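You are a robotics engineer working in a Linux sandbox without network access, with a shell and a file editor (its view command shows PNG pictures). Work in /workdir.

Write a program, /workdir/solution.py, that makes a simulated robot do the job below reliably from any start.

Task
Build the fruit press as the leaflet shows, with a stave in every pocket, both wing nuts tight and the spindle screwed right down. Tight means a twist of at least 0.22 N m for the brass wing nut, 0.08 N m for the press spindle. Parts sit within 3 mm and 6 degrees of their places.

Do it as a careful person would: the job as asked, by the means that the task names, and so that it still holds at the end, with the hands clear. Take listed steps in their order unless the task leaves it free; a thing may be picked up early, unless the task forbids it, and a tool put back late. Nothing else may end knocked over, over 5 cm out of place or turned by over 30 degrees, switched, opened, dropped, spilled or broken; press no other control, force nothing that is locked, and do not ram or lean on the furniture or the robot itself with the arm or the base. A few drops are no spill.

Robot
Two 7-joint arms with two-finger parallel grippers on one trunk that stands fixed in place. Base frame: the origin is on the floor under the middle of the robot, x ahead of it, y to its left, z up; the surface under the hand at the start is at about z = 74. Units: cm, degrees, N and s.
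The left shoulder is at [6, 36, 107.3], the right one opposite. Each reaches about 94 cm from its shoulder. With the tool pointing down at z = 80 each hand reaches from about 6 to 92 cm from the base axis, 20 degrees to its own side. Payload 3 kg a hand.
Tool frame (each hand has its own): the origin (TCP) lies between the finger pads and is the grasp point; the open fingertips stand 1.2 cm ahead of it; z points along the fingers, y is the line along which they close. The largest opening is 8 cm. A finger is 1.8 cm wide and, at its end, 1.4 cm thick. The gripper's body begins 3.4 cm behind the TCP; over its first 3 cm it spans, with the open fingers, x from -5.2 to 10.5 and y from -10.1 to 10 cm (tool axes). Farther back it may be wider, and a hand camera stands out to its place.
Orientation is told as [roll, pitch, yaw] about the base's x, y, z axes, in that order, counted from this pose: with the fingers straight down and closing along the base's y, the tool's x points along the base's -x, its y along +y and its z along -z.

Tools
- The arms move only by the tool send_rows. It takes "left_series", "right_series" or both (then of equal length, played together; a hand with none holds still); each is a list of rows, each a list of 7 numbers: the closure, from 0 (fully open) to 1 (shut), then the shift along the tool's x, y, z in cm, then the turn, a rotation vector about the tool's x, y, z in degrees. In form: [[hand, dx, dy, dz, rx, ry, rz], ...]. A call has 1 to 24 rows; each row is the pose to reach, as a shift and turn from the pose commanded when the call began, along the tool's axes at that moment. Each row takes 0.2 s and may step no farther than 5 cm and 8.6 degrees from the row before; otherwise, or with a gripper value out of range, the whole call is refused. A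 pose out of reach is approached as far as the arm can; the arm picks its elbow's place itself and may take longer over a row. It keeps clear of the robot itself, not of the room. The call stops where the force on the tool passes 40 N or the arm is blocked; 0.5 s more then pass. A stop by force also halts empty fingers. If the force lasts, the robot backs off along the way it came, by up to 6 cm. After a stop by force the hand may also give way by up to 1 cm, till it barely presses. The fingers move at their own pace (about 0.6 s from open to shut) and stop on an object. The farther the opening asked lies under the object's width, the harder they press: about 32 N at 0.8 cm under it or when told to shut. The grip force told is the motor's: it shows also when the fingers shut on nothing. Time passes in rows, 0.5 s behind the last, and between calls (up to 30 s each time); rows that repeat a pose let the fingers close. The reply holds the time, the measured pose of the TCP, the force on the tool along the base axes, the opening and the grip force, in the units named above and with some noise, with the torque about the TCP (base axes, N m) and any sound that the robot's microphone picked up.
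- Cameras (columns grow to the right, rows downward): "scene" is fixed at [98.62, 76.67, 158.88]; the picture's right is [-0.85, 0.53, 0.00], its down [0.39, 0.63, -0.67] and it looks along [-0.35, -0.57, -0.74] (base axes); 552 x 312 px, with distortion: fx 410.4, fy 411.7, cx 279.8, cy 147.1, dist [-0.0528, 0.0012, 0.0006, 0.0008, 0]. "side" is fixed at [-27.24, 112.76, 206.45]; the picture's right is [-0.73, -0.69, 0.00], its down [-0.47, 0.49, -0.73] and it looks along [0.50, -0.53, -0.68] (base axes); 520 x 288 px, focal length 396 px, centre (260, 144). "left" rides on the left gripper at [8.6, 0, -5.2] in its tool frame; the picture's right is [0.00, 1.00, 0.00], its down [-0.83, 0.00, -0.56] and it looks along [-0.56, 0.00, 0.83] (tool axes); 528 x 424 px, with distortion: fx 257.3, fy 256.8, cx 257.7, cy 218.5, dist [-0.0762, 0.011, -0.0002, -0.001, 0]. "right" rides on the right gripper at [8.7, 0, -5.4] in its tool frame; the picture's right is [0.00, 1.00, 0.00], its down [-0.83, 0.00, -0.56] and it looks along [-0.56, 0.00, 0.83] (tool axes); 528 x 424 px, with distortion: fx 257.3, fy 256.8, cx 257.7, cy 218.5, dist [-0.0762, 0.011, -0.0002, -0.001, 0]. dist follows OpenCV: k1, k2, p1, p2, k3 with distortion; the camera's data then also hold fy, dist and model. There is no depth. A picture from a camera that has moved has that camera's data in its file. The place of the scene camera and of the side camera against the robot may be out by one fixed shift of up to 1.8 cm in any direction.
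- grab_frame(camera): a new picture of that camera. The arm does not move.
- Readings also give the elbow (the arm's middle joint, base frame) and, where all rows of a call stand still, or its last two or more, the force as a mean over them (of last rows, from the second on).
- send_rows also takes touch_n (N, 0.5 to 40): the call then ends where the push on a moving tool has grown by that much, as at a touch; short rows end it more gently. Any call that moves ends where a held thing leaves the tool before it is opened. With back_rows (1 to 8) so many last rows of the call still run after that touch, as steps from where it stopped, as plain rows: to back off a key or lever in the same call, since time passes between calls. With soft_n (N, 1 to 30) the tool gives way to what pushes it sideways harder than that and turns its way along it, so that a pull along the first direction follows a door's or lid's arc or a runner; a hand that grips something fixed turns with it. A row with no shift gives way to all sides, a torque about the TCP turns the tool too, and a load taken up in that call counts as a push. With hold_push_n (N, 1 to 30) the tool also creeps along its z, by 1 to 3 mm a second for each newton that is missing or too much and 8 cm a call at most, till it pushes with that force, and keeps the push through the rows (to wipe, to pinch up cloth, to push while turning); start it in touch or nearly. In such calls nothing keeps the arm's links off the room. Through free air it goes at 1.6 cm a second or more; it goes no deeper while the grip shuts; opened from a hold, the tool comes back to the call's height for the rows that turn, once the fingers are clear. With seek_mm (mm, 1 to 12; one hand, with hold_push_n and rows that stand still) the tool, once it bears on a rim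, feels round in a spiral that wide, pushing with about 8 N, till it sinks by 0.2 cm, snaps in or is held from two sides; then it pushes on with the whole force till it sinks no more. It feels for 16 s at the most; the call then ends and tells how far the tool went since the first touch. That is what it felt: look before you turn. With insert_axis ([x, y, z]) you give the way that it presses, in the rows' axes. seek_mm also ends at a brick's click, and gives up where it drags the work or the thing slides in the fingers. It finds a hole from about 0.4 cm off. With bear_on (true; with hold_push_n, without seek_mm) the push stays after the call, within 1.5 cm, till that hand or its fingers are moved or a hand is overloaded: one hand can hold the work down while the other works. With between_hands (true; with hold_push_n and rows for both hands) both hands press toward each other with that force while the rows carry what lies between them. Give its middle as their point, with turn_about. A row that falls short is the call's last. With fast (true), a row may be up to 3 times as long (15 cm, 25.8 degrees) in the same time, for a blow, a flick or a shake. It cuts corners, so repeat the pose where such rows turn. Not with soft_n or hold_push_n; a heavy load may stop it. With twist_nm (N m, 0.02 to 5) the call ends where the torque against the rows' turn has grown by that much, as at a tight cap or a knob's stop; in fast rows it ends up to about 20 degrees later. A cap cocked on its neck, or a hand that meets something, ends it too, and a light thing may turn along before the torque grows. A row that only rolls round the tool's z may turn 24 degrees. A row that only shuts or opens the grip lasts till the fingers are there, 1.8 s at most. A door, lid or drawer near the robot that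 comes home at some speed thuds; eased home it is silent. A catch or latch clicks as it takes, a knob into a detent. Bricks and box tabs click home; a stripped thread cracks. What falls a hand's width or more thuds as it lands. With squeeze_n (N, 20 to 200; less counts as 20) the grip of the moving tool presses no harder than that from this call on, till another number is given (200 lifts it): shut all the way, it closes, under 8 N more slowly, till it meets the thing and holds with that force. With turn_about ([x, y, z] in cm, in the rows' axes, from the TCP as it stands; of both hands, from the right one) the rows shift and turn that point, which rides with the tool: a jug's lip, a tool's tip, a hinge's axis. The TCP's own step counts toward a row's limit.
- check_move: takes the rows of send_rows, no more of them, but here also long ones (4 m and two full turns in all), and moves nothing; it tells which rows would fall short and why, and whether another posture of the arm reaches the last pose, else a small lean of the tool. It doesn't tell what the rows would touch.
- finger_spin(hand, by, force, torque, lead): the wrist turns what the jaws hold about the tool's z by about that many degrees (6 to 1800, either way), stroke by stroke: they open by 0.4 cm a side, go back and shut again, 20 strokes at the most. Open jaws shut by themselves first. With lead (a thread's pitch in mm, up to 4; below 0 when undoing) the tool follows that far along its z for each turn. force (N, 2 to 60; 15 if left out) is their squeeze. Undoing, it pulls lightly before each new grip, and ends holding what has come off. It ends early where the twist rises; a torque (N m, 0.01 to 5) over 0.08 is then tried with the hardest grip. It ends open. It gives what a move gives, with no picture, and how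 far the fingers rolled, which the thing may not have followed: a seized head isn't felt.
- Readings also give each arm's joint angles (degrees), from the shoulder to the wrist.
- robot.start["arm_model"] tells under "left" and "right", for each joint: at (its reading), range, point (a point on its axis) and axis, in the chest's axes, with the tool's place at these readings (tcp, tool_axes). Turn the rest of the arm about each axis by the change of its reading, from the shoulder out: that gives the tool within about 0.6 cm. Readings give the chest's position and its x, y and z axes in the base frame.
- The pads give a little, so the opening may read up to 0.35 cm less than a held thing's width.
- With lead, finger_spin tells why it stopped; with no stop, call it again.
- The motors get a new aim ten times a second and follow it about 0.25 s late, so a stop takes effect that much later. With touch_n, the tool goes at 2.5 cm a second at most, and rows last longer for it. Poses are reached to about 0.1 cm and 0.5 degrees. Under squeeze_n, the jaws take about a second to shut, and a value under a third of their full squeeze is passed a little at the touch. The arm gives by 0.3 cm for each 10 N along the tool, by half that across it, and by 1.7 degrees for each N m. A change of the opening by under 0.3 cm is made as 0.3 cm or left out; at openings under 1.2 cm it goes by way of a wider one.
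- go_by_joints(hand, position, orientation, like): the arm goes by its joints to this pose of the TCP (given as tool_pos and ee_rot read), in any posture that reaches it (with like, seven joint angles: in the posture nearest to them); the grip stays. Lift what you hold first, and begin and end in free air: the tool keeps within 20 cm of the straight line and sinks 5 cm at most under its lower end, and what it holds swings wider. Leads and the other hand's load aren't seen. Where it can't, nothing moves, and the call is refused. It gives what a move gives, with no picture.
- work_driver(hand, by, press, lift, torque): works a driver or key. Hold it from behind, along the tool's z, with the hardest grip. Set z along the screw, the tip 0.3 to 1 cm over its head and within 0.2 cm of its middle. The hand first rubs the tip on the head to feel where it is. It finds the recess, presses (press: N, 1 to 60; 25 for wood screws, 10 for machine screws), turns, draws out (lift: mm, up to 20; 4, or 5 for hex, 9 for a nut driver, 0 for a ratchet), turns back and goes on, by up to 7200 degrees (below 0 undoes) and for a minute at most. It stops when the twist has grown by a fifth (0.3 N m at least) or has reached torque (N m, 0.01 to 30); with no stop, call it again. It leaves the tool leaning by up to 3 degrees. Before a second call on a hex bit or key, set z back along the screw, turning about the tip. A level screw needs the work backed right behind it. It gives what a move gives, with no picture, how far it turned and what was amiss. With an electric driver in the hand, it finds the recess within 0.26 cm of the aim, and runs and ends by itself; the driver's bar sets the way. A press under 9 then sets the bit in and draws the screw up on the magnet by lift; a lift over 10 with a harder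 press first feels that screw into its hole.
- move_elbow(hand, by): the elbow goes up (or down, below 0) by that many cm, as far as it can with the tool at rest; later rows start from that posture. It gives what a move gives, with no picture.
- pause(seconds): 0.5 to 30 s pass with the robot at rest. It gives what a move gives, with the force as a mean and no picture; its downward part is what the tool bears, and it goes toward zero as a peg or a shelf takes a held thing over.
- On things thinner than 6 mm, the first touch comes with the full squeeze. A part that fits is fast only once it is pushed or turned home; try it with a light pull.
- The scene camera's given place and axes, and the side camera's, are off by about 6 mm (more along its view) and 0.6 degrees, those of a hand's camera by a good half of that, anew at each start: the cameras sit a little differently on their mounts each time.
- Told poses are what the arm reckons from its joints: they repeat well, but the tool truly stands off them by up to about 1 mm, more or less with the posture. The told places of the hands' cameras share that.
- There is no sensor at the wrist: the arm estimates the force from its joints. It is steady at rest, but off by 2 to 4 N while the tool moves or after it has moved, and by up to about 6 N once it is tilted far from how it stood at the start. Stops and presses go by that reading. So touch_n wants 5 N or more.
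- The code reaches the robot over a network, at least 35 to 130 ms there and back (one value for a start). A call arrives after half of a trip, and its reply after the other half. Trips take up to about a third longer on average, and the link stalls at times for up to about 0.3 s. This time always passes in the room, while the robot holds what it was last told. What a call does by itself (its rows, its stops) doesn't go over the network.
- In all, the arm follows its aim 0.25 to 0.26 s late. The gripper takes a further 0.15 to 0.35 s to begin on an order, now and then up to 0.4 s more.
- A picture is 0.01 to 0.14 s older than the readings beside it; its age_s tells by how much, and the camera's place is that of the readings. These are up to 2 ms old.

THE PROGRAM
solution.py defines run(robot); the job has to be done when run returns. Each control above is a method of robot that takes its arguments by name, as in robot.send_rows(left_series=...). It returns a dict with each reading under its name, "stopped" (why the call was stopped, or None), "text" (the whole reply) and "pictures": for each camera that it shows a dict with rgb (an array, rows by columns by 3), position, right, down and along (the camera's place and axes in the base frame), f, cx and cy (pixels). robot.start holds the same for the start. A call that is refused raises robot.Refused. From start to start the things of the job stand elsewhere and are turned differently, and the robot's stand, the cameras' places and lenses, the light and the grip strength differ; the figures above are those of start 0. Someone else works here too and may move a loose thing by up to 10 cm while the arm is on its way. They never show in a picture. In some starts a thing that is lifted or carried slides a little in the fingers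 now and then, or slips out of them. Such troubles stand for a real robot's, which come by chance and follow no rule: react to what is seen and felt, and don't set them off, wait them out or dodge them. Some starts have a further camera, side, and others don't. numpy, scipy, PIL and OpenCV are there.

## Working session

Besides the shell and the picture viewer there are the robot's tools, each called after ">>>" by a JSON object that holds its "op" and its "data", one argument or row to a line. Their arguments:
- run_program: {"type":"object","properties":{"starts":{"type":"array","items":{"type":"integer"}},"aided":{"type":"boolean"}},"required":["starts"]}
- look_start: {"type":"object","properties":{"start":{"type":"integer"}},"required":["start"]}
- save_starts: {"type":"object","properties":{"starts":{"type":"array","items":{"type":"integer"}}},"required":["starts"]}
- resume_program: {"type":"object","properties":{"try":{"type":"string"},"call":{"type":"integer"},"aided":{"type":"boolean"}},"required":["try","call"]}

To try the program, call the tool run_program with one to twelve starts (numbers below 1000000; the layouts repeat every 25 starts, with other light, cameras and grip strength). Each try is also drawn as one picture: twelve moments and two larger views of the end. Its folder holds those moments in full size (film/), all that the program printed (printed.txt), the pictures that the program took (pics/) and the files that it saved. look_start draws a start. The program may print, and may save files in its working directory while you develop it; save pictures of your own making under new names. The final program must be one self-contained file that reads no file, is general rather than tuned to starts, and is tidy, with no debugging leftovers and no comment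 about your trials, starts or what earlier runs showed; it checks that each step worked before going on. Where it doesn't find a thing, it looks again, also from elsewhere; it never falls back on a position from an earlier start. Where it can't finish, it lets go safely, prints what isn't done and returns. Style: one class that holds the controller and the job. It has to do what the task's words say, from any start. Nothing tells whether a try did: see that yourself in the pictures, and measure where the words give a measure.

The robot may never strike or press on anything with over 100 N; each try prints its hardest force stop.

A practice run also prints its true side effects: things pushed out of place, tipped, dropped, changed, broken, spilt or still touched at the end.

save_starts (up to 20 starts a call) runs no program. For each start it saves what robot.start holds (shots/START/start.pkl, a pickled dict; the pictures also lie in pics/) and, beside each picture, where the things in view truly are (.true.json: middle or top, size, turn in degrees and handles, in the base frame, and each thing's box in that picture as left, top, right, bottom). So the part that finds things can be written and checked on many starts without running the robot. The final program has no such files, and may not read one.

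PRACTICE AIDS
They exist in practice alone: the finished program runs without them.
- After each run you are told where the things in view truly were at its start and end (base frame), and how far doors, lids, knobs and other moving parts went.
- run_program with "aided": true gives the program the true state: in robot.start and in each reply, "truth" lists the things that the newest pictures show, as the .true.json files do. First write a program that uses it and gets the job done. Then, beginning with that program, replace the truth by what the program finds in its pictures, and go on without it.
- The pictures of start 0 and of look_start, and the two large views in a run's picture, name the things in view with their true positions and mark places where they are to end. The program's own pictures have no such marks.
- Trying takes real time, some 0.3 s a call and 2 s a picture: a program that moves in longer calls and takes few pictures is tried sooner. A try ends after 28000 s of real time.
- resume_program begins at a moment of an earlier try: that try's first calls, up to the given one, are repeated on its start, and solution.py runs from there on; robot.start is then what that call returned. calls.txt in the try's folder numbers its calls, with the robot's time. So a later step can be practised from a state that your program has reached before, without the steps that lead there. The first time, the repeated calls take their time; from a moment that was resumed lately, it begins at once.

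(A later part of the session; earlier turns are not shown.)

View /workdir/tmp/a.png

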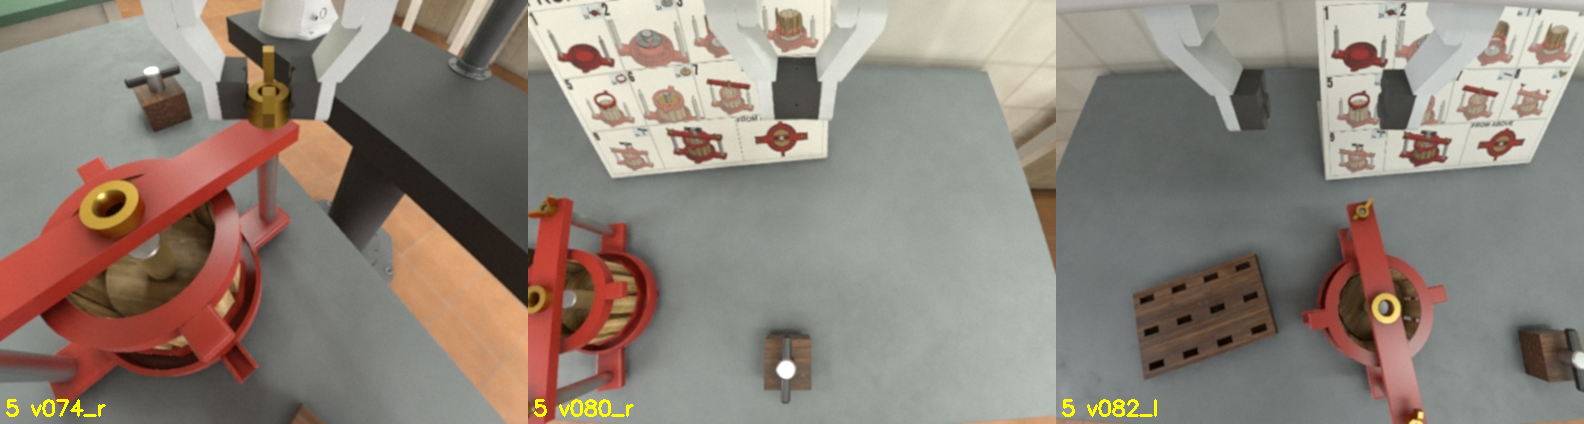

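```bash
cd /workdir; ls; ls src dev tmp runs | head -150; cat mk.sh; wc -l src/*
```

```text
__pycache__
dev
mk.sh
pics
runs
shots
solution.py
src
start0
tmp
dev:
cam.py
e1.py
e2.py
lib0.py
lib1.py
lib2.py
off.py
trace.py
tw.py
vis.py
x1.py
x2.py
x3.py
x4.py
x5.py

runs:
003_start0
004_start0
005_start0
006_start1
006_start10
006_start11
006_start12
006_start2
006_start3
006_start4
006_start5
006_start6
006_start7
006_start8
006_start9
007_start13
007_start14
007_start15
007_start16
007_start17
007_start18
007_start19
007_start20
007_start21
007_start22
007_start23
007_start24
008_start0
009_start0
010_start0
011_start0
012_start0
013_start0
014_start0
015_start0
016_start0
017_start0
018_start0
019_start0
020_start0
021_start0
022_start0
023_start0
024_start0
025_start0
026_start0
027_start0
028_start0
029_start0
030_start0
031_start1
031_start10
031_start11
031_start12
031_start2
031_start3
031_start4
031_start5
031_start6
031_start7
031_start8
031_start9
032_start0
033_start0
034_start1
034_start10
034_start11
034_start12
034_start2
034_start3
034_start4
034_start5
034_start6
034_start7
034_start8
034_start9

src:
1_geometry.py
2_shapes.py
3_vision.py
4_room.py
5_arms.py
6_eyes.py
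7_handling.py
8_job.py
9_main.py

tmp:
a.png
a1.py
a2.py
a3.py
a4.py
a5.py
a6.py
a7.py
all.py
b.png
b1.py
b2.py
b3.py
b4.py
b5.py
c.png
c1.py
c2.py
c3.py
c4.py
d1.py
d11.py
d17.py
d2.py
d3.py
det1.pkl
det10.pkl
det11.pkl
det12.pkl
det13.pkl
det14.pkl
det15.pkl
det16.pkl
det17.pkl
det18.pkl
det19.pkl
det2.pkl
det20.pkl
det21.pkl
det22.pkl
det23.pkl
det24.pkl
det3.pkl
#!/bin/bash
# mk.sh [experiment]: builds solution.py; with an experiment file adds tracing
cd /workdir; if [ -z "$1" ]; then cat src/[0-9]*.py > solution.py; else cat src/[0-9]*.py dev/trace.py "$@" > solution.py; fi; python3 -m py_compile solution.py && wc -l solution.py
   90 src/1_geometry.py
  239 src/2_shapes.py
  225 src/3_vision.py
  136 src/4_room.py
  135 src/5_arms.py
  223 src/6_eyes.py
  140 src/7_handling.py
  233 src/8_job.py
   32 src/9_main.py
 1453 total
```

```bash
cd /workdir; cat src/1_*.py src/2_*.py src/3_*.py
```

```text
"""Builds the fruit press: pan, drain plate, twelve staves, hoop, pressure plate, beam, wing nuts, spindle.

Lengths are in cm and angles in degrees. A pose is a 4 x 4 matrix. A part's frame has its origin
in the middle of its underside and z up, as it sits in the finished press.
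"""
import functools
import math
from types import SimpleNamespace

import cv2
import numpy as np
from scipy.ndimage import gaussian_filter1d, median_filter
from scipy.spatial.transform import Rotation

TABLE = 74.0
UP = np.array([0.0, 0.0, 1.0])
TOOL_DOWN = np.diag([-1.0, 1.0, -1.0])


# ---------------------------------------------------------------- poses

def rotation(vector):
    return Rotation.from_rotvec(vector, degrees=True).as_matrix()


def rotvec(matrix):
    return Rotation.from_matrix(matrix[:3, :3]).as_rotvec(degrees=True)


def frame(position=(0, 0, 0), axes=None):
    pose = np.eye(4)
    pose[:3, 3] = position
    if axes is not None:
        pose[:3, :3] = axes
    return pose


def upright(x=0.0, y=0.0, z=0.0, yaw=0.0):
    return frame((x, y, z), rotation(UP * yaw))


def tool_at(position, yaw, pitch=0.0):
    """Tool pose; the pitch leans it about the closing line, and above 0 it raises the camera."""
    return frame(position, rotation(UP * yaw) @ rotation((0, pitch, 0)) @ TOOL_DOWN)


def raised(pose, height):
    return frame(UP * height) @ pose


def inverse(pose):
    return frame(-pose[:3, 3] @ pose[:3, :3], pose[:3, :3].T)


def transform(pose, points):
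    return np.asarray(points, float) @ pose[:3, :3].T + pose[:3, 3]


def nudged(pose, step, axes=np.eye(3)):
    """The pose shifted by step[:3] and turned about its own origin by step[3:6], along the given axes."""
    return frame(pose[:3, 3] + axes @ step[:3], rotation(axes @ step[3:6]) @ pose[:3, :3])


def between(start, end, share):
    return nudged(start, share * np.r_[end[:3, 3] - start[:3, 3], rotvec(end @ inverse(start))])


def heading(angle):
    return np.array([math.cos(math.radians(angle)), math.sin(math.radians(angle)), 0.0])


def bearing(vector):
    return math.degrees(math.atan2(vector[1], vector[0]))


def yaw_of(pose):
    return bearing(pose[:3, 1]) - 90


def lean_of(pose):
    return math.degrees(math.acos(min(1.0, abs(pose[2, 2]))))


def wrapped(angle, period=360):
    return (angle + period / 2) % period - period / 2


def apart(pose, other):
    return float(np.linalg.norm(pose[:2, 3] - other[:2, 3]))


# ---------------------------------------------------------------- the parts

POST, POST_SHOULDER, POST_TIP = 11.0, 13.2, 15.4
PAN_FLOOR, PAN_RIM, POCKET_RADIUS = 3.0, 4.6, 5.25
STAVE, RACK_FLOOR, RACK_TOP = 9.0, 0.5, 2.3
DRAIN_TOP, PLATE_TOP, HOOP_TOP, BEAM_TOP, BUSH_TOP = 2.6, 5.35, 1.7, 1.4, 2.4
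NUT_TOP, BLOCK_TOP = 1.12, 4.87
THREAD_START, THREAD_DEPTH, HUB_BOTTOM, HANDLE, SPINDLE_TOP, HUB_RADIUS = 2.0, 3.1, 4.3, 6.3, 7.0, 1.2
HOOP_LIP, NUT_GRIP, SPINDLE_GRIP = 1.4, 1.45, 6.5
POCKETS = [upright(*POCKET_RADIUS * heading(15 + 30 * k)[:2], PAN_FLOOR, 105 + 30 * k) for k in range(12)]
SLOTS = [upright(5.4 * (i - 1.5), 5.0 * (j - 1), RACK_FLOOR) for j in range(3) for i in range(4)]
SPINDLE_LYING = frame((0, HANDLE, HUB_RADIUS), rotation((90, 0, 0)))

# Where each part is set down in the pan's frame, in the leaflet's order; threaded parts are screwed on from there.
SEATS = {name: [pose @ upright(yaw=yaw) for yaw in range(0, 360, period)] for name, (pose, period) in {
    "drain": (upright(z=PAN_FLOOR), 15),
    **{f"stave {k + 1}": (POCKETS[(k + 6) % 12], 180) for k in range(12)},
    "hoop": (upright(z=PAN_FLOOR + STAVE - HOOP_LIP, yaw=90), 180),
    "plate": (upright(z=PAN_FLOOR + DRAIN_TOP), 15),
    "beam": (upright(z=POST_SHOULDER), 180),
    "first nut": (upright(POST, 0, POST_TIP - 0.05), 30),
    "second nut": (upright(-POST, 0, POST_TIP - 0.05), 30),
    "spindle": (upright(z=POST_SHOULDER + BUSH_TOP - THREAD_DEPTH), 30),
}.items()}


# An edge is a row of nine numbers: a point, its tangent, and the normal along which the colour fades.

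def line(start, end, normal, count, trim=0.2):
    start, end = np.array(start, float), np.array(end, float)
    points = start + np.linspace(trim, 1 - trim, count)[:, None] * (end - start)
    return np.c_[points, np.tile((end - start) / np.linalg.norm(end - start), (count, 1)), np.tile(normal, (count, 1))]


def circle(radius, z, sign, count, x=0.0):
    outward = np.array([heading(360 * (k + 0.5) / count) for k in range(count)])
    return np.c_[outward * radius + (x, 0, z), np.cross(UP, outward), outward * sign]


def rectangle(dx, dy, z, sign, count_x, count_y, x=0.0):
    sides = [line((x - dx, s * dy, z), (x + dx, s * dy, z), (0, s * sign, 0), count_x, 0.6 / max(count_x, 1)) for s in (1, -1)]
    ends = [line((x + s * dx, -dy, z), (x + s * dx, dy, z), (s * sign, 0, 0), count_y, 0.6 / count_y) for s in (1, -1)]
    return np.vstack(sides + ends)


def placed(pose, edges):
    return np.c_[transform(pose, edges[:, :3]), edges[:, 3:6] @ pose[:3, :3].T, edges[:, 6:] @ pose[:3, :3].T]


def corners(dx, dy, z):
    return [(sx * dx, sy * dy, z) for sx in (1, -1) for sy in (1, -1)]


def outline(vertices, eye, spacing=0.45, shortest=0.5):
    """The silhouette of a convex body as it is seen from the eye."""
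    vertices = np.array(vertices, float)
    middle = vertices.mean(0)
    local = (vertices - eye) @ np.linalg.svd((middle - eye)[None])[2].T
    ring = vertices[cv2.convexHull(np.float32(local[:, 1:] / local[:, :1]), returnPoints=False).ravel()]
    edges = []
    for start, end in zip(ring, np.roll(ring, 1, 0)):
        normal, length = np.cross(end - start, start - eye), np.linalg.norm(end - start)
        if length > shortest:
            count = max(2, round(length / spacing))
            edges.append(line(start, end, normal / np.linalg.norm(normal) * np.sign(normal @ (start - middle)), count, 0.6 / count))
    return np.vstack(edges)


WING = [(0.75, 0.2), (1.4, 0.55), (1.7, 1.1), (1.7, 2.04), (1.25, 2.04), (0.75, NUT_TOP)]
HANDLE_CORNERS = corners(3.9, 0.4, HANDLE - 0.6) + corners(3.9, 0.6, HANDLE - 0.4) + corners(3.9, 0.6, HANDLE + 0.4) + corners(3.9, 0.4, HANDLE + 0.6)
STAVE_CORNERS = corners(0.95, 0.3, 0) + corners(1.1, 0.45, 0.25) + corners(1.1, 0.45, STAVE - 0.25) + corners(0.95, 0.3, STAVE)


def flanks(radius, bottom, top, eye, count):
    """The two straight sides of an upright cylinder as it is seen from the eye."""
    spread = math.degrees(math.acos(min(1.0, radius / max(np.linalg.norm(eye[:2]), 1e-6))))
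    sides = [heading(bearing(eye) + s * spread) for s in (1, -1)]
    return np.vstack([line(radius * n + UP * bottom, radius * n + UP * top, n, count, 0.1) for n in sides])


def end_arc(radius, z, sign, eye, count):
    """The part of an upright cylinder's upper or lower end that is turned to the eye."""
    edges = circle(radius, z, 1, count)
    edges = edges[((eye - edges[:, :3]) * edges[:, 6:]).sum(1) > 0.3 * np.linalg.norm(eye[:2])]
    edges[:, 6:] = sign * UP
    return edges


def unhidden(edges, eye, low, high):
    """Those of the edges that a box does not hide from the eye."""
    shares = (np.array([low, high])[:, None] - eye) / (edges[:, :3] - eye + 1e-9)
    enters, leaves = shares.min(0).max(1), shares.max(0).min(1)
    return edges[(enters > leaves) | (enters > 0.999)]


def facing(edges, eye, sign=1):
    return edges[sign * ((eye - edges[:, :3]) * edges[:, 6:]).sum(1) > 0]


def pan_edges(empty):
    """The sharp edges of the pan's rim and of the pockets that are still empty."""
    z = PAN_RIM - PAN_FLOOR
    pocket = np.vstack([rectangle(1.12, 0.47, z, -1, 4, 2)] + [line((-1.1, y, z), (1.1, y, z), (0, y, 0), 3) for y in (0.81, -0.86)])
    return np.vstack([placed(POCKETS[k], pocket) for k in empty] + [circle(7.18, PAN_RIM - 0.41, -1, 48)])


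def post_edges(eye, bare):
    """The sides of the posts and, while they are bare, their shoulders and studs."""
    def post(eye):
        top = [facing(circle(0.89, POST_SHOULDER, 1, 16), eye), flanks(0.385, POST_SHOULDER + 0.8, POST_TIP - 0.3, eye, 3),
               facing(circle(0.3, POST_TIP, 1, 8), eye, -1)]
        return np.vstack([flanks(0.89, 5, POST_SHOULDER - 0.4, eye, 10)] + top * bare)
    return np.vstack([placed(upright(x), post(eye - (x, 0, 0))) for x in (POST, -POST)])


def edges_of(kind, eye):
    """The edges that a part shows to an eye in its own frame, with the colour channel that shows each set."""
    if kind == "pan":
        rim, arms = circle(7.58, PAN_RIM - 0.45, 1, 72), rectangle(12.7, 1.85, 2.5, 1, 30, 5)
        return [(facing(np.vstack([rim[abs(rim[:, 1]) > 2.2], arms[abs(arms[:, 0]) > 8.3]]), eye, -1), "red")]
    if kind == "drain":
        return [(circle(4.35, 0.4, 1, 48), "any"), (facing(circle(1.78, DRAIN_TOP - 0.1, 1, 32), eye), "any")]
    if kind == "plate":
        far = facing(circle(4.52, 1.28, 1, 60), eye, -1)
        far = far[abs(far[:, :3] @ heading(bearing(eye) + 90)) > 2.2]
        return [(np.vstack([far, facing(circle(4.52, 0.08, 1, 60), eye)]), "yellow"), (circle(1.18, PLATE_TOP - 0.05, 1, 20), "any")]
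    if kind == "hoop":
        outer = np.vstack([facing(circle(6.35, HOOP_TOP, 1, 72), eye, -1), facing(circle(6.35, 0, 1, 72), eye)])
        lip = facing(circle(4.88, HOOP_LIP, -1, 60), eye)
        inner = np.vstack([facing(circle(4.88, HOOP_TOP, -1, 60), eye, -1), lip[((eye - lip[:, :3]) * lip[:, 6:]).sum(1) < 0.6 * (eye[2] - HOOP_LIP)]])
        lugs = np.vstack([outline(np.add(corners(1, 0.97, 0.3) + corners(1, 0.97, HOOP_TOP), (x, 0, 0)), eye, 0.25) for x in (7.25, -7.25)])
        return [(np.vstack([outer[abs(outer[:, 1]) > 1.5], inner, lugs[abs(lugs[:, 0]) > 7]]), "red")]
    if kind == "beam":
        far, near = facing(rectangle(12.6, 1.6, BEAM_TOP, 1, 36, 5), eye, -1), facing(rectangle(12.6, 1.6, 0, 1, 36, 5), eye)
        return [(np.vstack([far[abs(far[:, 0]) > 3], near]), "red"),
                (np.vstack([circle(0.46, BEAM_TOP, -1, 8, x) for x in (POST, -POST)]), "R"),
                (np.vstack([circle(1.5, BUSH_TOP, 1, 28), circle(0.88, BUSH_TOP, -1, 16)]), "any")]
    if kind == "nut":
        body = np.vstack([facing(circle(0.87, 0, 1, 24), eye), facing(circle(0.74, NUT_TOP, 1, 24), eye, -1)])
        wings = np.vstack([outline([(s * x, y, z) for x, z in WING for y in (0.19, -0.19)], eye, 0.25, 0.3) for s in (1, -1)])
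        return [(circle(0.42, NUT_TOP, -1, 14), "R"), (np.vstack([body[abs(body[:, 1]) > 0.4], wings[abs(wings[:, 0]) > 0.95]]), "yellow")]
    if kind == "block":
        return [(rectangle(0.8, 0.8, BLOCK_TOP, -1, 5, 5), "R"), (rectangle(3.2, 3.2, BLOCK_TOP, 1, 8, 8), "any")]
    if kind == "stave":
        return [(outline(STAVE_CORNERS, eye), "all")]
    if kind == "stave ends":
        x = math.copysign(1, eye[0])
        return [(np.vstack([line((0.95 * x, -0.3, 0), (0.95 * x, 0.3, 0), -UP, 8), line((-0.95 * x, -0.3, STAVE), (-0.95 * x, 0.3, STAVE), UP, 8)]), "all")]
    if kind == "rack":
        return [(outline(corners(10.35, 6.47, 0) + corners(10.35, 6.47, RACK_TOP), eye, 0.25), "dark")]
    if kind == "spindle":
        handle, bar = outline(HANDLE_CORNERS, eye, 0.3), ((-4, -0.7, HANDLE - 0.6), (4, 0.7, HANDLE + 0.6))
        handle = handle[abs(handle[:, 0]) > 1.5]
        if eye[2] - SPINDLE_TOP > 0.9 * np.linalg.norm(eye[:2]):
            return [(handle, "any"), (circle(1.18, SPINDLE_TOP - 0.08, 1, 30), "grey")]
        ends = [end_arc(HUB_RADIUS, HUB_BOTTOM, -1, eye, 24), end_arc(HUB_RADIUS, SPINDLE_TOP, 1, eye, 24)]
        sides = [flanks(HUB_RADIUS, HUB_BOTTOM, HANDLE - 0.6, eye, 5), flanks(0.52, 0.2, THREAD_START, eye, 6), end_arc(0.42, 0, -1, eye, 16)]
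        return [(handle, "dark"), (unhidden(np.vstack(ends), eye, *bar), "grey"), (unhidden(np.vstack(sides), eye, *bar), "any")]
    raise KeyError(kind)


def pattern_of(kind, x, y):
    """A part from above as layers: height over the table, colour class, where that is and where it is not."""
    r, ax, ay = np.hypot(x, y), abs(x), abs(y)
    if kind == "pan":
        arms, spout = (ax > 8) & (ax < 12.5) & (ay < 1.6), (ax < 0.9) & (y > 7.8) & (y < 9.8)
        return [(4.2, "red", r < 7.3, (r > 8.6) & (r < 10) & (ay > 3) & (ax > 2)),
                (2.6, "red", arms, (ax > 9.5) & (ax < 12.5) & (ay > 2.6) & (ay < 4)),
                (3.8, "red", spout, spout[::-1, ::-1])]
    if kind == "hoop":
        lugs = (ax > 6.8) & (ax < 8.2) & (ay < 0.9)
        return [(1.4, "red", (r > 4.9) & (r < 6.3), (r < 3.8) | (r > 7.3) & (r < 8.3) & (ay > 2)),
                (1.4, "red", lugs, (ax > 7.2) & (ax < 8.4) & (ay > 1.7) & (ay < 3))]
    if kind == "beam":
        return [(1.3, "red", (ax > 2) & (ax < 12.3) & (ay < 1.4), (ax < 15) & (ay < 3.6) & ((ax > 13.3) | (ay > 2.5))),
                (2.5, "yellow", (r > 0.9) & (r < 1.5), (r > 2.3) & (r < 3.3))]
    if kind == "plate":
        return [(1.3, "yellow", (r > 2) & (r < 4.4), (r > 5.4) & (r < 6.4))]
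    if kind == "drain":
        return [(0.4, "steel", (r > 1.8) & (r < 4.3), (r > 5) & (r < 6.2))]
    if kind == "nut":
        return [(1.5, "yellow", (r < 0.8) | (ax < 1.7) & (ay < 0.3), (r < 3.4) & ((r > 2.5) | (ay > 1.4)))]
    if kind == "block":
        square = np.maximum(ax, ay)
        return [(BLOCK_TOP, "warm", (square > 1.2) & (square < 3.1), (square > 4.6) & (square < 5.6)),
                (BLOCK_TOP, "hole", square < 0.7, (square > 1.2) & (square < 2.4))]
    if kind == "rack":
        tops = (abs(wrapped(x - 2.7, 5.4)) < 1.1) & (abs(wrapped(y, 5.0)) < 0.45) & (ax < 10) & (ay < 7)
        return [(RACK_TOP, "warm", (ax < 10.2) & (ay < 6.4), (ax < 12.6) & (ay < 8.8) & ((ax > 11.2) | (ay > 7.4))),
                (RACK_FLOOR + STAVE, "yellow", tops, (ax < 13) & (ay < 9) & ~tops)]
    if kind == "leaflet":
        return [(0.5, "steel", (x > 0.5) & (x < 2) & (ay < 20.5), (x > -3) & (x < -1) & (ay < 20.5) | (x > 0) & (x < 2) & (ay > 22) & (ay < 25))]
    handle = (ax > 1.4) & (ax < 3.8) & (ay < 0.55)
    if kind == "lying spindle":
        return [(1.4, "black", handle, (ax < 0.9) & (y > -0.5) & (y < 2) | (ax > 1.9) & (ax < 3.8) & (y > 1.4) & (y < 2.6)),
                (1.4, "steel", (ax < 0.9) & (y > -0.5) & (y < 2) | (ax < 0.5) & (y > 2) & (y < 6.3),
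                 (ax > 1.8) & (ax < 3) & (y > -0.5) & (y < 6.3))]
    if kind == "standing spindle":
        return [(SPINDLE_TOP, "black", handle, (r < 1) | (ax < 3.8) & (ay > 1.5) & (ay < 2.5)),
                (SPINDLE_TOP, "steel", r < 1.1, (r > 1.7) & (r < 2.7))]
    raise KeyError(kind)


ROOM = {"beam": 1, "hoop": 4, "rack": 5, "plate": 3, "block": 2.5, "drain": 3.5, "nut": 0.7, "lying spindle": 0.1}
SYMMETRY = {"pan": 360, "hoop": 180, "beam": 180, "plate": 0, "drain": 0, "nut": 180, "block": 90, "rack": 180,
            "lying spindle": 360, "standing spindle": 180}


def box_points(low, high, spacing=0.18):
    grid = np.stack(np.meshgrid(*[np.linspace(a, b, math.ceil((b - a) / spacing) + 1) for a, b in zip(low, high)]), -1).reshape(-1, 3)
    return grid[(np.isclose(grid, low) | np.isclose(grid, high)).any(1)]


def tube_points(inner, outer, bottom, top, x=0.0, spacing=0.18):
    def ring(radius, z):
        angles = np.linspace(0, 2 * np.pi, math.ceil(2 * np.pi * radius / spacing) + 2)
        return np.c_[x + radius * np.cos(angles), radius * np.sin(angles), np.full(len(angles), z)]
    return np.vstack([ring(r, z) for r in np.linspace(inner, outer, math.ceil((outer - inner) / spacing) + 1) for z in (bottom, top)]
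                     + [ring(outer, z) for z in np.arange(bottom, top, spacing)])


SOLIDS = {name: np.vstack(pieces) for name, pieces in {
    "pan": [tube_points(4.45, 7.6, 0, PAN_RIM), tube_points(0, 4.45, 0, PAN_FLOOR), box_points((-1, 7, 2), (1, 10.1, 4)),
            box_points((-12.8, -1.9, 0), (12.8, 1.9, 2.6))]
    + [tube_points(0, r, 2.6, top, x) for x in (POST, -POST) for r, top in ((0.9, POST_SHOULDER), (0.4, POST_TIP))],
    "drain": [tube_points(0, 4.35, 0, 0.4), tube_points(0, 1.8, 0, DRAIN_TOP)],
    "plate": [tube_points(0, 4.55, 0, 1.4), tube_points(0, 1.2, 0, PLATE_TOP)],
    "hoop": [tube_points(4.85, 6.4, 0, HOOP_TOP)] + [box_points((x - 1, -1, 0), (x + 1, 1, HOOP_TOP)) for x in (7.35, -7.35)],
    "beam": [box_points((-12.5, -1.6, 0), (12.5, 1.6, BEAM_TOP)), tube_points(0, 1.5, 0, BUSH_TOP)],
    "nut": [tube_points(0, 0.87, 0, NUT_TOP), box_points((-1.72, -0.2, 0.5), (1.72, 0.2, 2.05))],
    "block": [box_points((-3.2, -3.2, 0), (3.2, 3.2, BLOCK_TOP))],
    "rack": [box_points((-10.4, -6.6, 0), (10.4, 6.6, RACK_TOP))],
    "stave": [box_points((-1.1, -0.45, 0), (1.1, 0.45, STAVE))],
    "spindle": [tube_points(0, 0.62, 0, HUB_BOTTOM), tube_points(0, HUB_RADIUS, HUB_BOTTOM, SPINDLE_TOP),
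                box_points((-3.9, -0.6, HANDLE - 0.6), (3.9, 0.6, HANDLE + 0.6))],
    "leaflet": [np.array([(x, y, min(1.8 * x, 28)) for x in np.arange(0, 18, 0.18) for y in np.arange(-21.5, 21.5, 0.18)])],
}.items()}


# ---------------------------------------------------------------- pictures

CAMERA = np.array([8.6, 0.0, -5.2])
CAMERA_AXIS = np.array([-0.56, 0.0, 0.83])
CELL = 0.25


def finger_boxes(gap):
    """The fingers in the tool frame, as pairs of corners; the one at -y is the mirror image."""
    return [((-0.9, gap / 2, back), (0.9, gap / 2 + thickness, ahead))
            for back, ahead, thickness in ((-0.8, 1.2, 1.5), (-2.1, -0.8, 2.2), (-3.4, -2.1, 2.9))]


def make_view(picture, lens, tool, gap):
    """A hand camera's picture; the lens holds what has been learnt about that camera."""
    u, _, vt = np.linalg.svd(np.array([picture["right"], picture["down"], picture["along"]], float).T)
    view = SimpleNamespace(rgb=picture["rgb"].astype(np.float32), lens=lens, tool=tool, cache={},
                           told=frame(transform(tool, lens.place), u @ vt),
                           focal=np.array([picture["f"], picture.get("fy", picture["f"])]),
                           centre=np.array([picture["cx"], picture["cy"]]),
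                           distortion=np.array(picture.get("dist", np.zeros(5)), float))
    view.open = np.ones(view.rgb.shape[:2], np.uint8)
    view.open[:3] = view.open[-28:] = view.open[:, :3] = view.open[:, -3:] = 0
    for low, high in finger_boxes(gap):
        for side in (1, -1):
            corners = [(x, side * y, z) for x in (low[0], high[0]) for y in (low[1], high[1]) for z in (low[2], high[2])]
            hull = cv2.convexHull(project(view, transform(tool, corners)).astype(np.int32))
            cv2.fillConvexPoly(view.open, hull, 0)
            cv2.polylines(view.open, [hull], True, 0, 7)
    return view


def camera_pose(view, mount=None):
    mount = view.lens.mount if mount is None else mount
    return view.told @ frame(mount[:3], rotation(mount[3:6]))


def project(view, points, mount=None):
    camera = camera_pose(view, mount)
    local = (points - camera[:3, 3]) @ camera[:3, :3]
    x, y = np.moveaxis(np.clip(local[..., :2] / np.maximum(local[..., 2:], 0.5), -2, 2), -1, 0)
    k1, k2, p1, p2, k3 = view.distortion
    r2 = x * x + y * y
    radial = 1 + r2 * (k1 + r2 * (k2 + r2 * k3))
    bent = np.stack([x * radial + 2 * p1 * x * y + p2 * (r2 + 2 * x * x),
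                     y * radial + 2 * p2 * x * y + p1 * (r2 + 2 * y * y)], -1)
    return bent * view.focal + view.centre


def sample(image, pixels, method=cv2.INTER_LINEAR):
    pixels = pixels.astype(np.float32)
    return cv2.remap(image, pixels[..., 0], pixels[..., 1], method, borderMode=cv2.BORDER_REPLICATE)


def in_sight(view, pixels):
    u, v = np.moveaxis(np.rint(pixels).astype(int), -1, 0)
    return view.open[v.clip(0, view.open.shape[0] - 1), u.clip(0, view.open.shape[1] - 1)] > 0


def channel(view, name):
    """A picture's brightness in one colour, or in all three, for finding edges."""
    if name == "all":
        return view.rgb
    if name not in view.cache:
        weights = {"R": (1, 0, 0), "G": (0, 1, 0), "red": (0.8, -1.1, 0),
                   "yellow": (0.3, 0.7, -1), "grey": (0.4, 0.3, 0.3), "any": (0.4, 0.3, 0.3), "dark": (-0.4, -0.3, -0.3)}
        view.cache[name] = view.rgb @ np.float32(weights[name])
    return view.cache[name]


def hues(view):
    logs = np.log(cv2.GaussianBlur(view.rgb, (0, 0), 0.6) + 8)
    return np.dstack([logs[..., 0] - logs[..., 1], logs[..., 1] - logs[..., 2]]), logs.mean(2)


def colour_class(view, name):
    """How much each pixel belongs to a class of colours, from 0 to 1."""
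    if "classes" not in view.cache:
        def ramp(value, width):
            return np.clip(value / width, 0, 1).astype(np.float32)
        hue, light = hues(view)
        a, b = np.moveaxis(hue - view.lens.table_hue, -1, 0)
        around = median_filter(cv2.resize(light, None, fx=0.125, fy=0.125, interpolation=cv2.INTER_AREA), 11)
        contrast = light - cv2.resize(around, light.shape[::-1])
        red, plain = ramp(a - b - 0.12, 0.25), 1 - ramp(abs(a + b) - 0.22, 0.15)
        view.cache["classes"] = {
            "red": red, "yellow": ramp(b - 0.22, 0.2) * ramp(b - a, 0.12), "warm": ramp(a + b - 0.22, 0.2) * (1 - red),
            "steel": ramp(contrast - 0.02, 0.2) * plain, "black": ramp(-contrast - 0.2, 0.4) * plain,
            "hole": ramp(cv2.GaussianBlur(light, (0, 0), 6) - light - 0.1, 0.4)}
    return view.cache["classes"][name]


def plan_view(views, xs, ys, height, name, cover=None):
    """One class of colours on a level plane, merged from all pictures in which the cover does not hide it."""
    points = np.stack([*np.meshgrid(xs, ys, indexing="ij"), np.full((len(xs), len(ys)), TABLE + height)], -1)
    total, weights = 0, 1e-12
    for view in views:
        pixels = project(view, points)
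        weight = in_sight(view, pixels) / ((points - view.told[:3, 3]) ** 2).sum(-1) ** 2
        if cover is not None:
            weight *= depth_map(view, cover)[patches(view, points)] > np.linalg.norm(points - view.told[:3, 3], axis=-1)
        total, weights = total + weight * sample(colour_class(view, name), pixels), weights + weight
    return (total / weights).astype(np.float32)


def detect(views, kind, region, count=1, allowed=None, yaws=None, cover=None):
    """The best matches (score, pose) of a part on the table, within the region (x0, x1, y0, y1) and where allowed."""
    size = {"pan": 13.5, "beam": 15.5, "rack": 16, "hoop": 9, "leaflet": 25}.get(kind, 7)
    xs, ys = (np.arange(low - size, high + size, CELL) for low, high in (region[:2], region[2:]))
    half = round(size / CELL)
    u, v = np.meshgrid(*[np.arange(-half, half + 1) * CELL] * 2, indexing="ij")
    planes = [plan_view(views, xs, ys, height, name, cover) for height, name, _, _ in pattern_of(kind, u, v)]
    best, best_yaw = -np.inf, 0
    for yaw in np.arange(0, max(SYMMETRY[kind], 1), 4 if size > 10 else 7.5) if yaws is None else yaws:
        c, s = heading(yaw)[:2]
        layers = pattern_of(kind, c * u + s * v, c * v - s * u)
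        score = sum(cv2.matchTemplate(plane, (inside / inside.sum() - outside / outside.sum()).astype(np.float32), cv2.TM_CCORR)
                    for plane, (_, _, inside, outside) in zip(planes, layers)) / len(layers)
        best_yaw, best = np.where(score > best, yaw, best_yaw), np.maximum(best, score)
    xs, ys, matches = xs[half:-half], ys[half:-half], []
    if allowed is not None:
        best[~allowed(np.stack(np.meshgrid(xs, ys, indexing="ij"), -1))] = -np.inf
    for _ in range(count):
        i, j = np.unravel_index(best.argmax(), best.shape)
        matches.append((float(best[i, j]), upright(xs[i], ys[j], TABLE, best_yaw[i, j])))
        best[np.hypot(xs[:, None] - xs[i], ys - ys[j]) < 3] = -np.inf
    return matches


def find_edges(view, edges, name, reach, mount):
    """Looks along each edge's normal for the nearest strong step: its pixel, the normal, whether there is one.

    In all three colours, for the outline of a plain body, it takes the first strong step on the way out.
    """
    pixels = project(view, edges[:, :3], mount)
    along = project(view, edges[:, :3] + 0.02 * edges[:, 3:6], mount) - pixels
    along /= np.linalg.norm(along, axis=1)[:, None] + 1e-9
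    normal = np.c_[-along[:, 1], along[:, 0]]
    normal *= np.where(((project(view, edges[:, :3] + 0.02 * edges[:, 6:], mount) - pixels) * normal).sum(1) < 0, -1, 1)[:, None]
    steps = np.arange(-reach - 2, reach + 2.01, 0.25)
    track = pixels[:, None] + steps[:, None] * normal[:, None]
    profile = sum(sample(channel(view, name), track + k * along[:, None], cv2.INTER_CUBIC) for k in (-1, 0, 1)) / 3
    slope = -4 * gaussian_filter1d(profile, 2.0, axis=1, order=1)
    if name in ("any", "all"):
        slope = abs(slope) if name == "any" else np.sqrt((slope ** 2).mean(2))
    peak = (slope >= np.roll(slope, 1, 1)) & (slope >= np.roll(slope, -1, 1)) & (abs(steps) <= reach)
    if name == "all":
        peak &= slope > np.maximum(0.3 * (slope * peak).max(1, keepdims=True), 3.5)
        peak &= peak.cumsum(1) == 1
    row, at = np.arange(len(edges)), np.where(peak, slope * np.exp(-0.5 * (steps / reach) ** 2), -1).argmax(1).clip(1, len(steps) - 2)
    before, top, after = slope[row, at - 1], slope[row, at], slope[row, at + 1]
    offset = steps[at] + 0.125 * (before - after) / np.minimum(before - 2 * top + after, -1e-6)
    return pixels + offset[:, None] * normal, normal, peak[row, at] & (top > 2.0)


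def depth_map(view, points):
    """How far the nearest of the points is in each patch of 4 x 4 pixels and its neighbours."""
    depth = np.full((view.rgb.shape[0] // 4 + 2, view.rgb.shape[1] // 4 + 2), 999, np.float32)
    ahead = (points - view.told[:3, 3]) @ view.told[:3, 2] > 2
    np.minimum.at(depth, patches(view, points[ahead]), np.linalg.norm(points[ahead] - view.told[:3, 3], axis=1))
    return cv2.erode(depth, np.ones((3, 3)))


def patches(view, points):
    u, v = np.moveaxis(project(view, points) // 4, -1, 0).astype(int) + 1
    return v.clip(0, view.rgb.shape[0] // 4 + 1), u.clip(0, view.rgb.shape[1] // 4 + 1)


def fit(views, shape, pose, spread, reaches=(4, 3, 2, 1.5), axes=np.eye(3), cover=None, mount_spread=None):
    """Fits a pose to the edges in the views; returns it, the share of its edges that were found, and the mount.

    shape(eye) gives the edges, spread how far each of the six freedoms (along the axes) is likely to be off,
    cover the points of things that may hide it. With mount_spread the camera's mount is fitted as well.
    """
    sigma = np.r_[spread, [] if mount_spread is None else mount_spread]
    free = np.flatnonzero(sigma)
    state = np.r_[np.zeros(6), [] if mount_spread is None else views[0].lens.mount]
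    depths = [None if cover is None else depth_map(view, cover) for view in views]

    def mount_of(values):
        return None if mount_spread is None else values[6:]

    def misses(values):
        moved = nudged(pose, values, axes)
        return np.concatenate([((project(view, transform(moved, points), mount_of(values)) - pixels) * normals).sum(1)
                               for view, points, pixels, normals in found])

    for reach in reaches:
        now, found, expected = nudged(pose, state, axes), [], 0
        for view, depth in zip(views, depths):
            eye = camera_pose(view, mount_of(state))[:3, 3]
            for local, name in shape(transform(inverse(now), eye)):
                edges = placed(now, local)
                shown = in_sight(view, project(view, edges[:, :3], mount_of(state)))
                if depth is not None:
                    shown &= np.linalg.norm(edges[:, :3] - view.told[:3, 3], axis=1) < depth[patches(view, edges[:, :3])] + 1.8
                if shown.any():
                    pixels, normals, good = find_edges(view, edges[shown], name, reach, mount_of(state))
                    found.append((view, local[shown][good, :3], pixels[good], normals[good]))
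                    expected += shown.sum()
        if sum(len(points) for _, points, _, _ in found) < 8:
            return pose, 0.0, mount_of(state)
        for _ in range(3):
            miss = misses(state)
            slopes = np.stack([(misses(state + 1e-4 * np.eye(len(state))[k]) - miss) / 1e-4 for k in free], 1)
            weight, stiffness = 1 / (1 + (4 * miss / reach) ** 2), (0.35 / sigma[free]) ** 2
            state[free] -= np.linalg.solve(slopes.T @ (slopes * weight[:, None]) + np.diag(stiffness),
                                           slopes.T @ (miss * weight) + stiffness * state[free])
    return nudged(pose, state, axes), float((abs(misses(state)) < 0.6 * reaches[-1]).sum() / expected), mount_of(state)


def table_front(views):
    """The x of the table's near edge, before which the tiled floor shows."""
    xs = np.arange(25, 75, CELL)
    floor = np.median(plan_view(views, xs, np.arange(-35, 35, 1.0), 0, "warm"), axis=1) > 0.4
    return xs[np.cumsum(np.where(floor, 1.0, -1.0) * (np.cumsum(floor) > 0)).argmax()]


def table_hue(views):
    """The table's colour as a camera shows it."""
    points = np.array([(x, y, TABLE) for x in range(60, 85) for y in range(-55, 55, 2)])
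    pixels = [project(view, points) for view in views]
    return np.median(np.vstack([sample(hues(view)[0], at[None])[0][in_sight(view, at)] for view, at in zip(views, pixels)]), axis=0)
```

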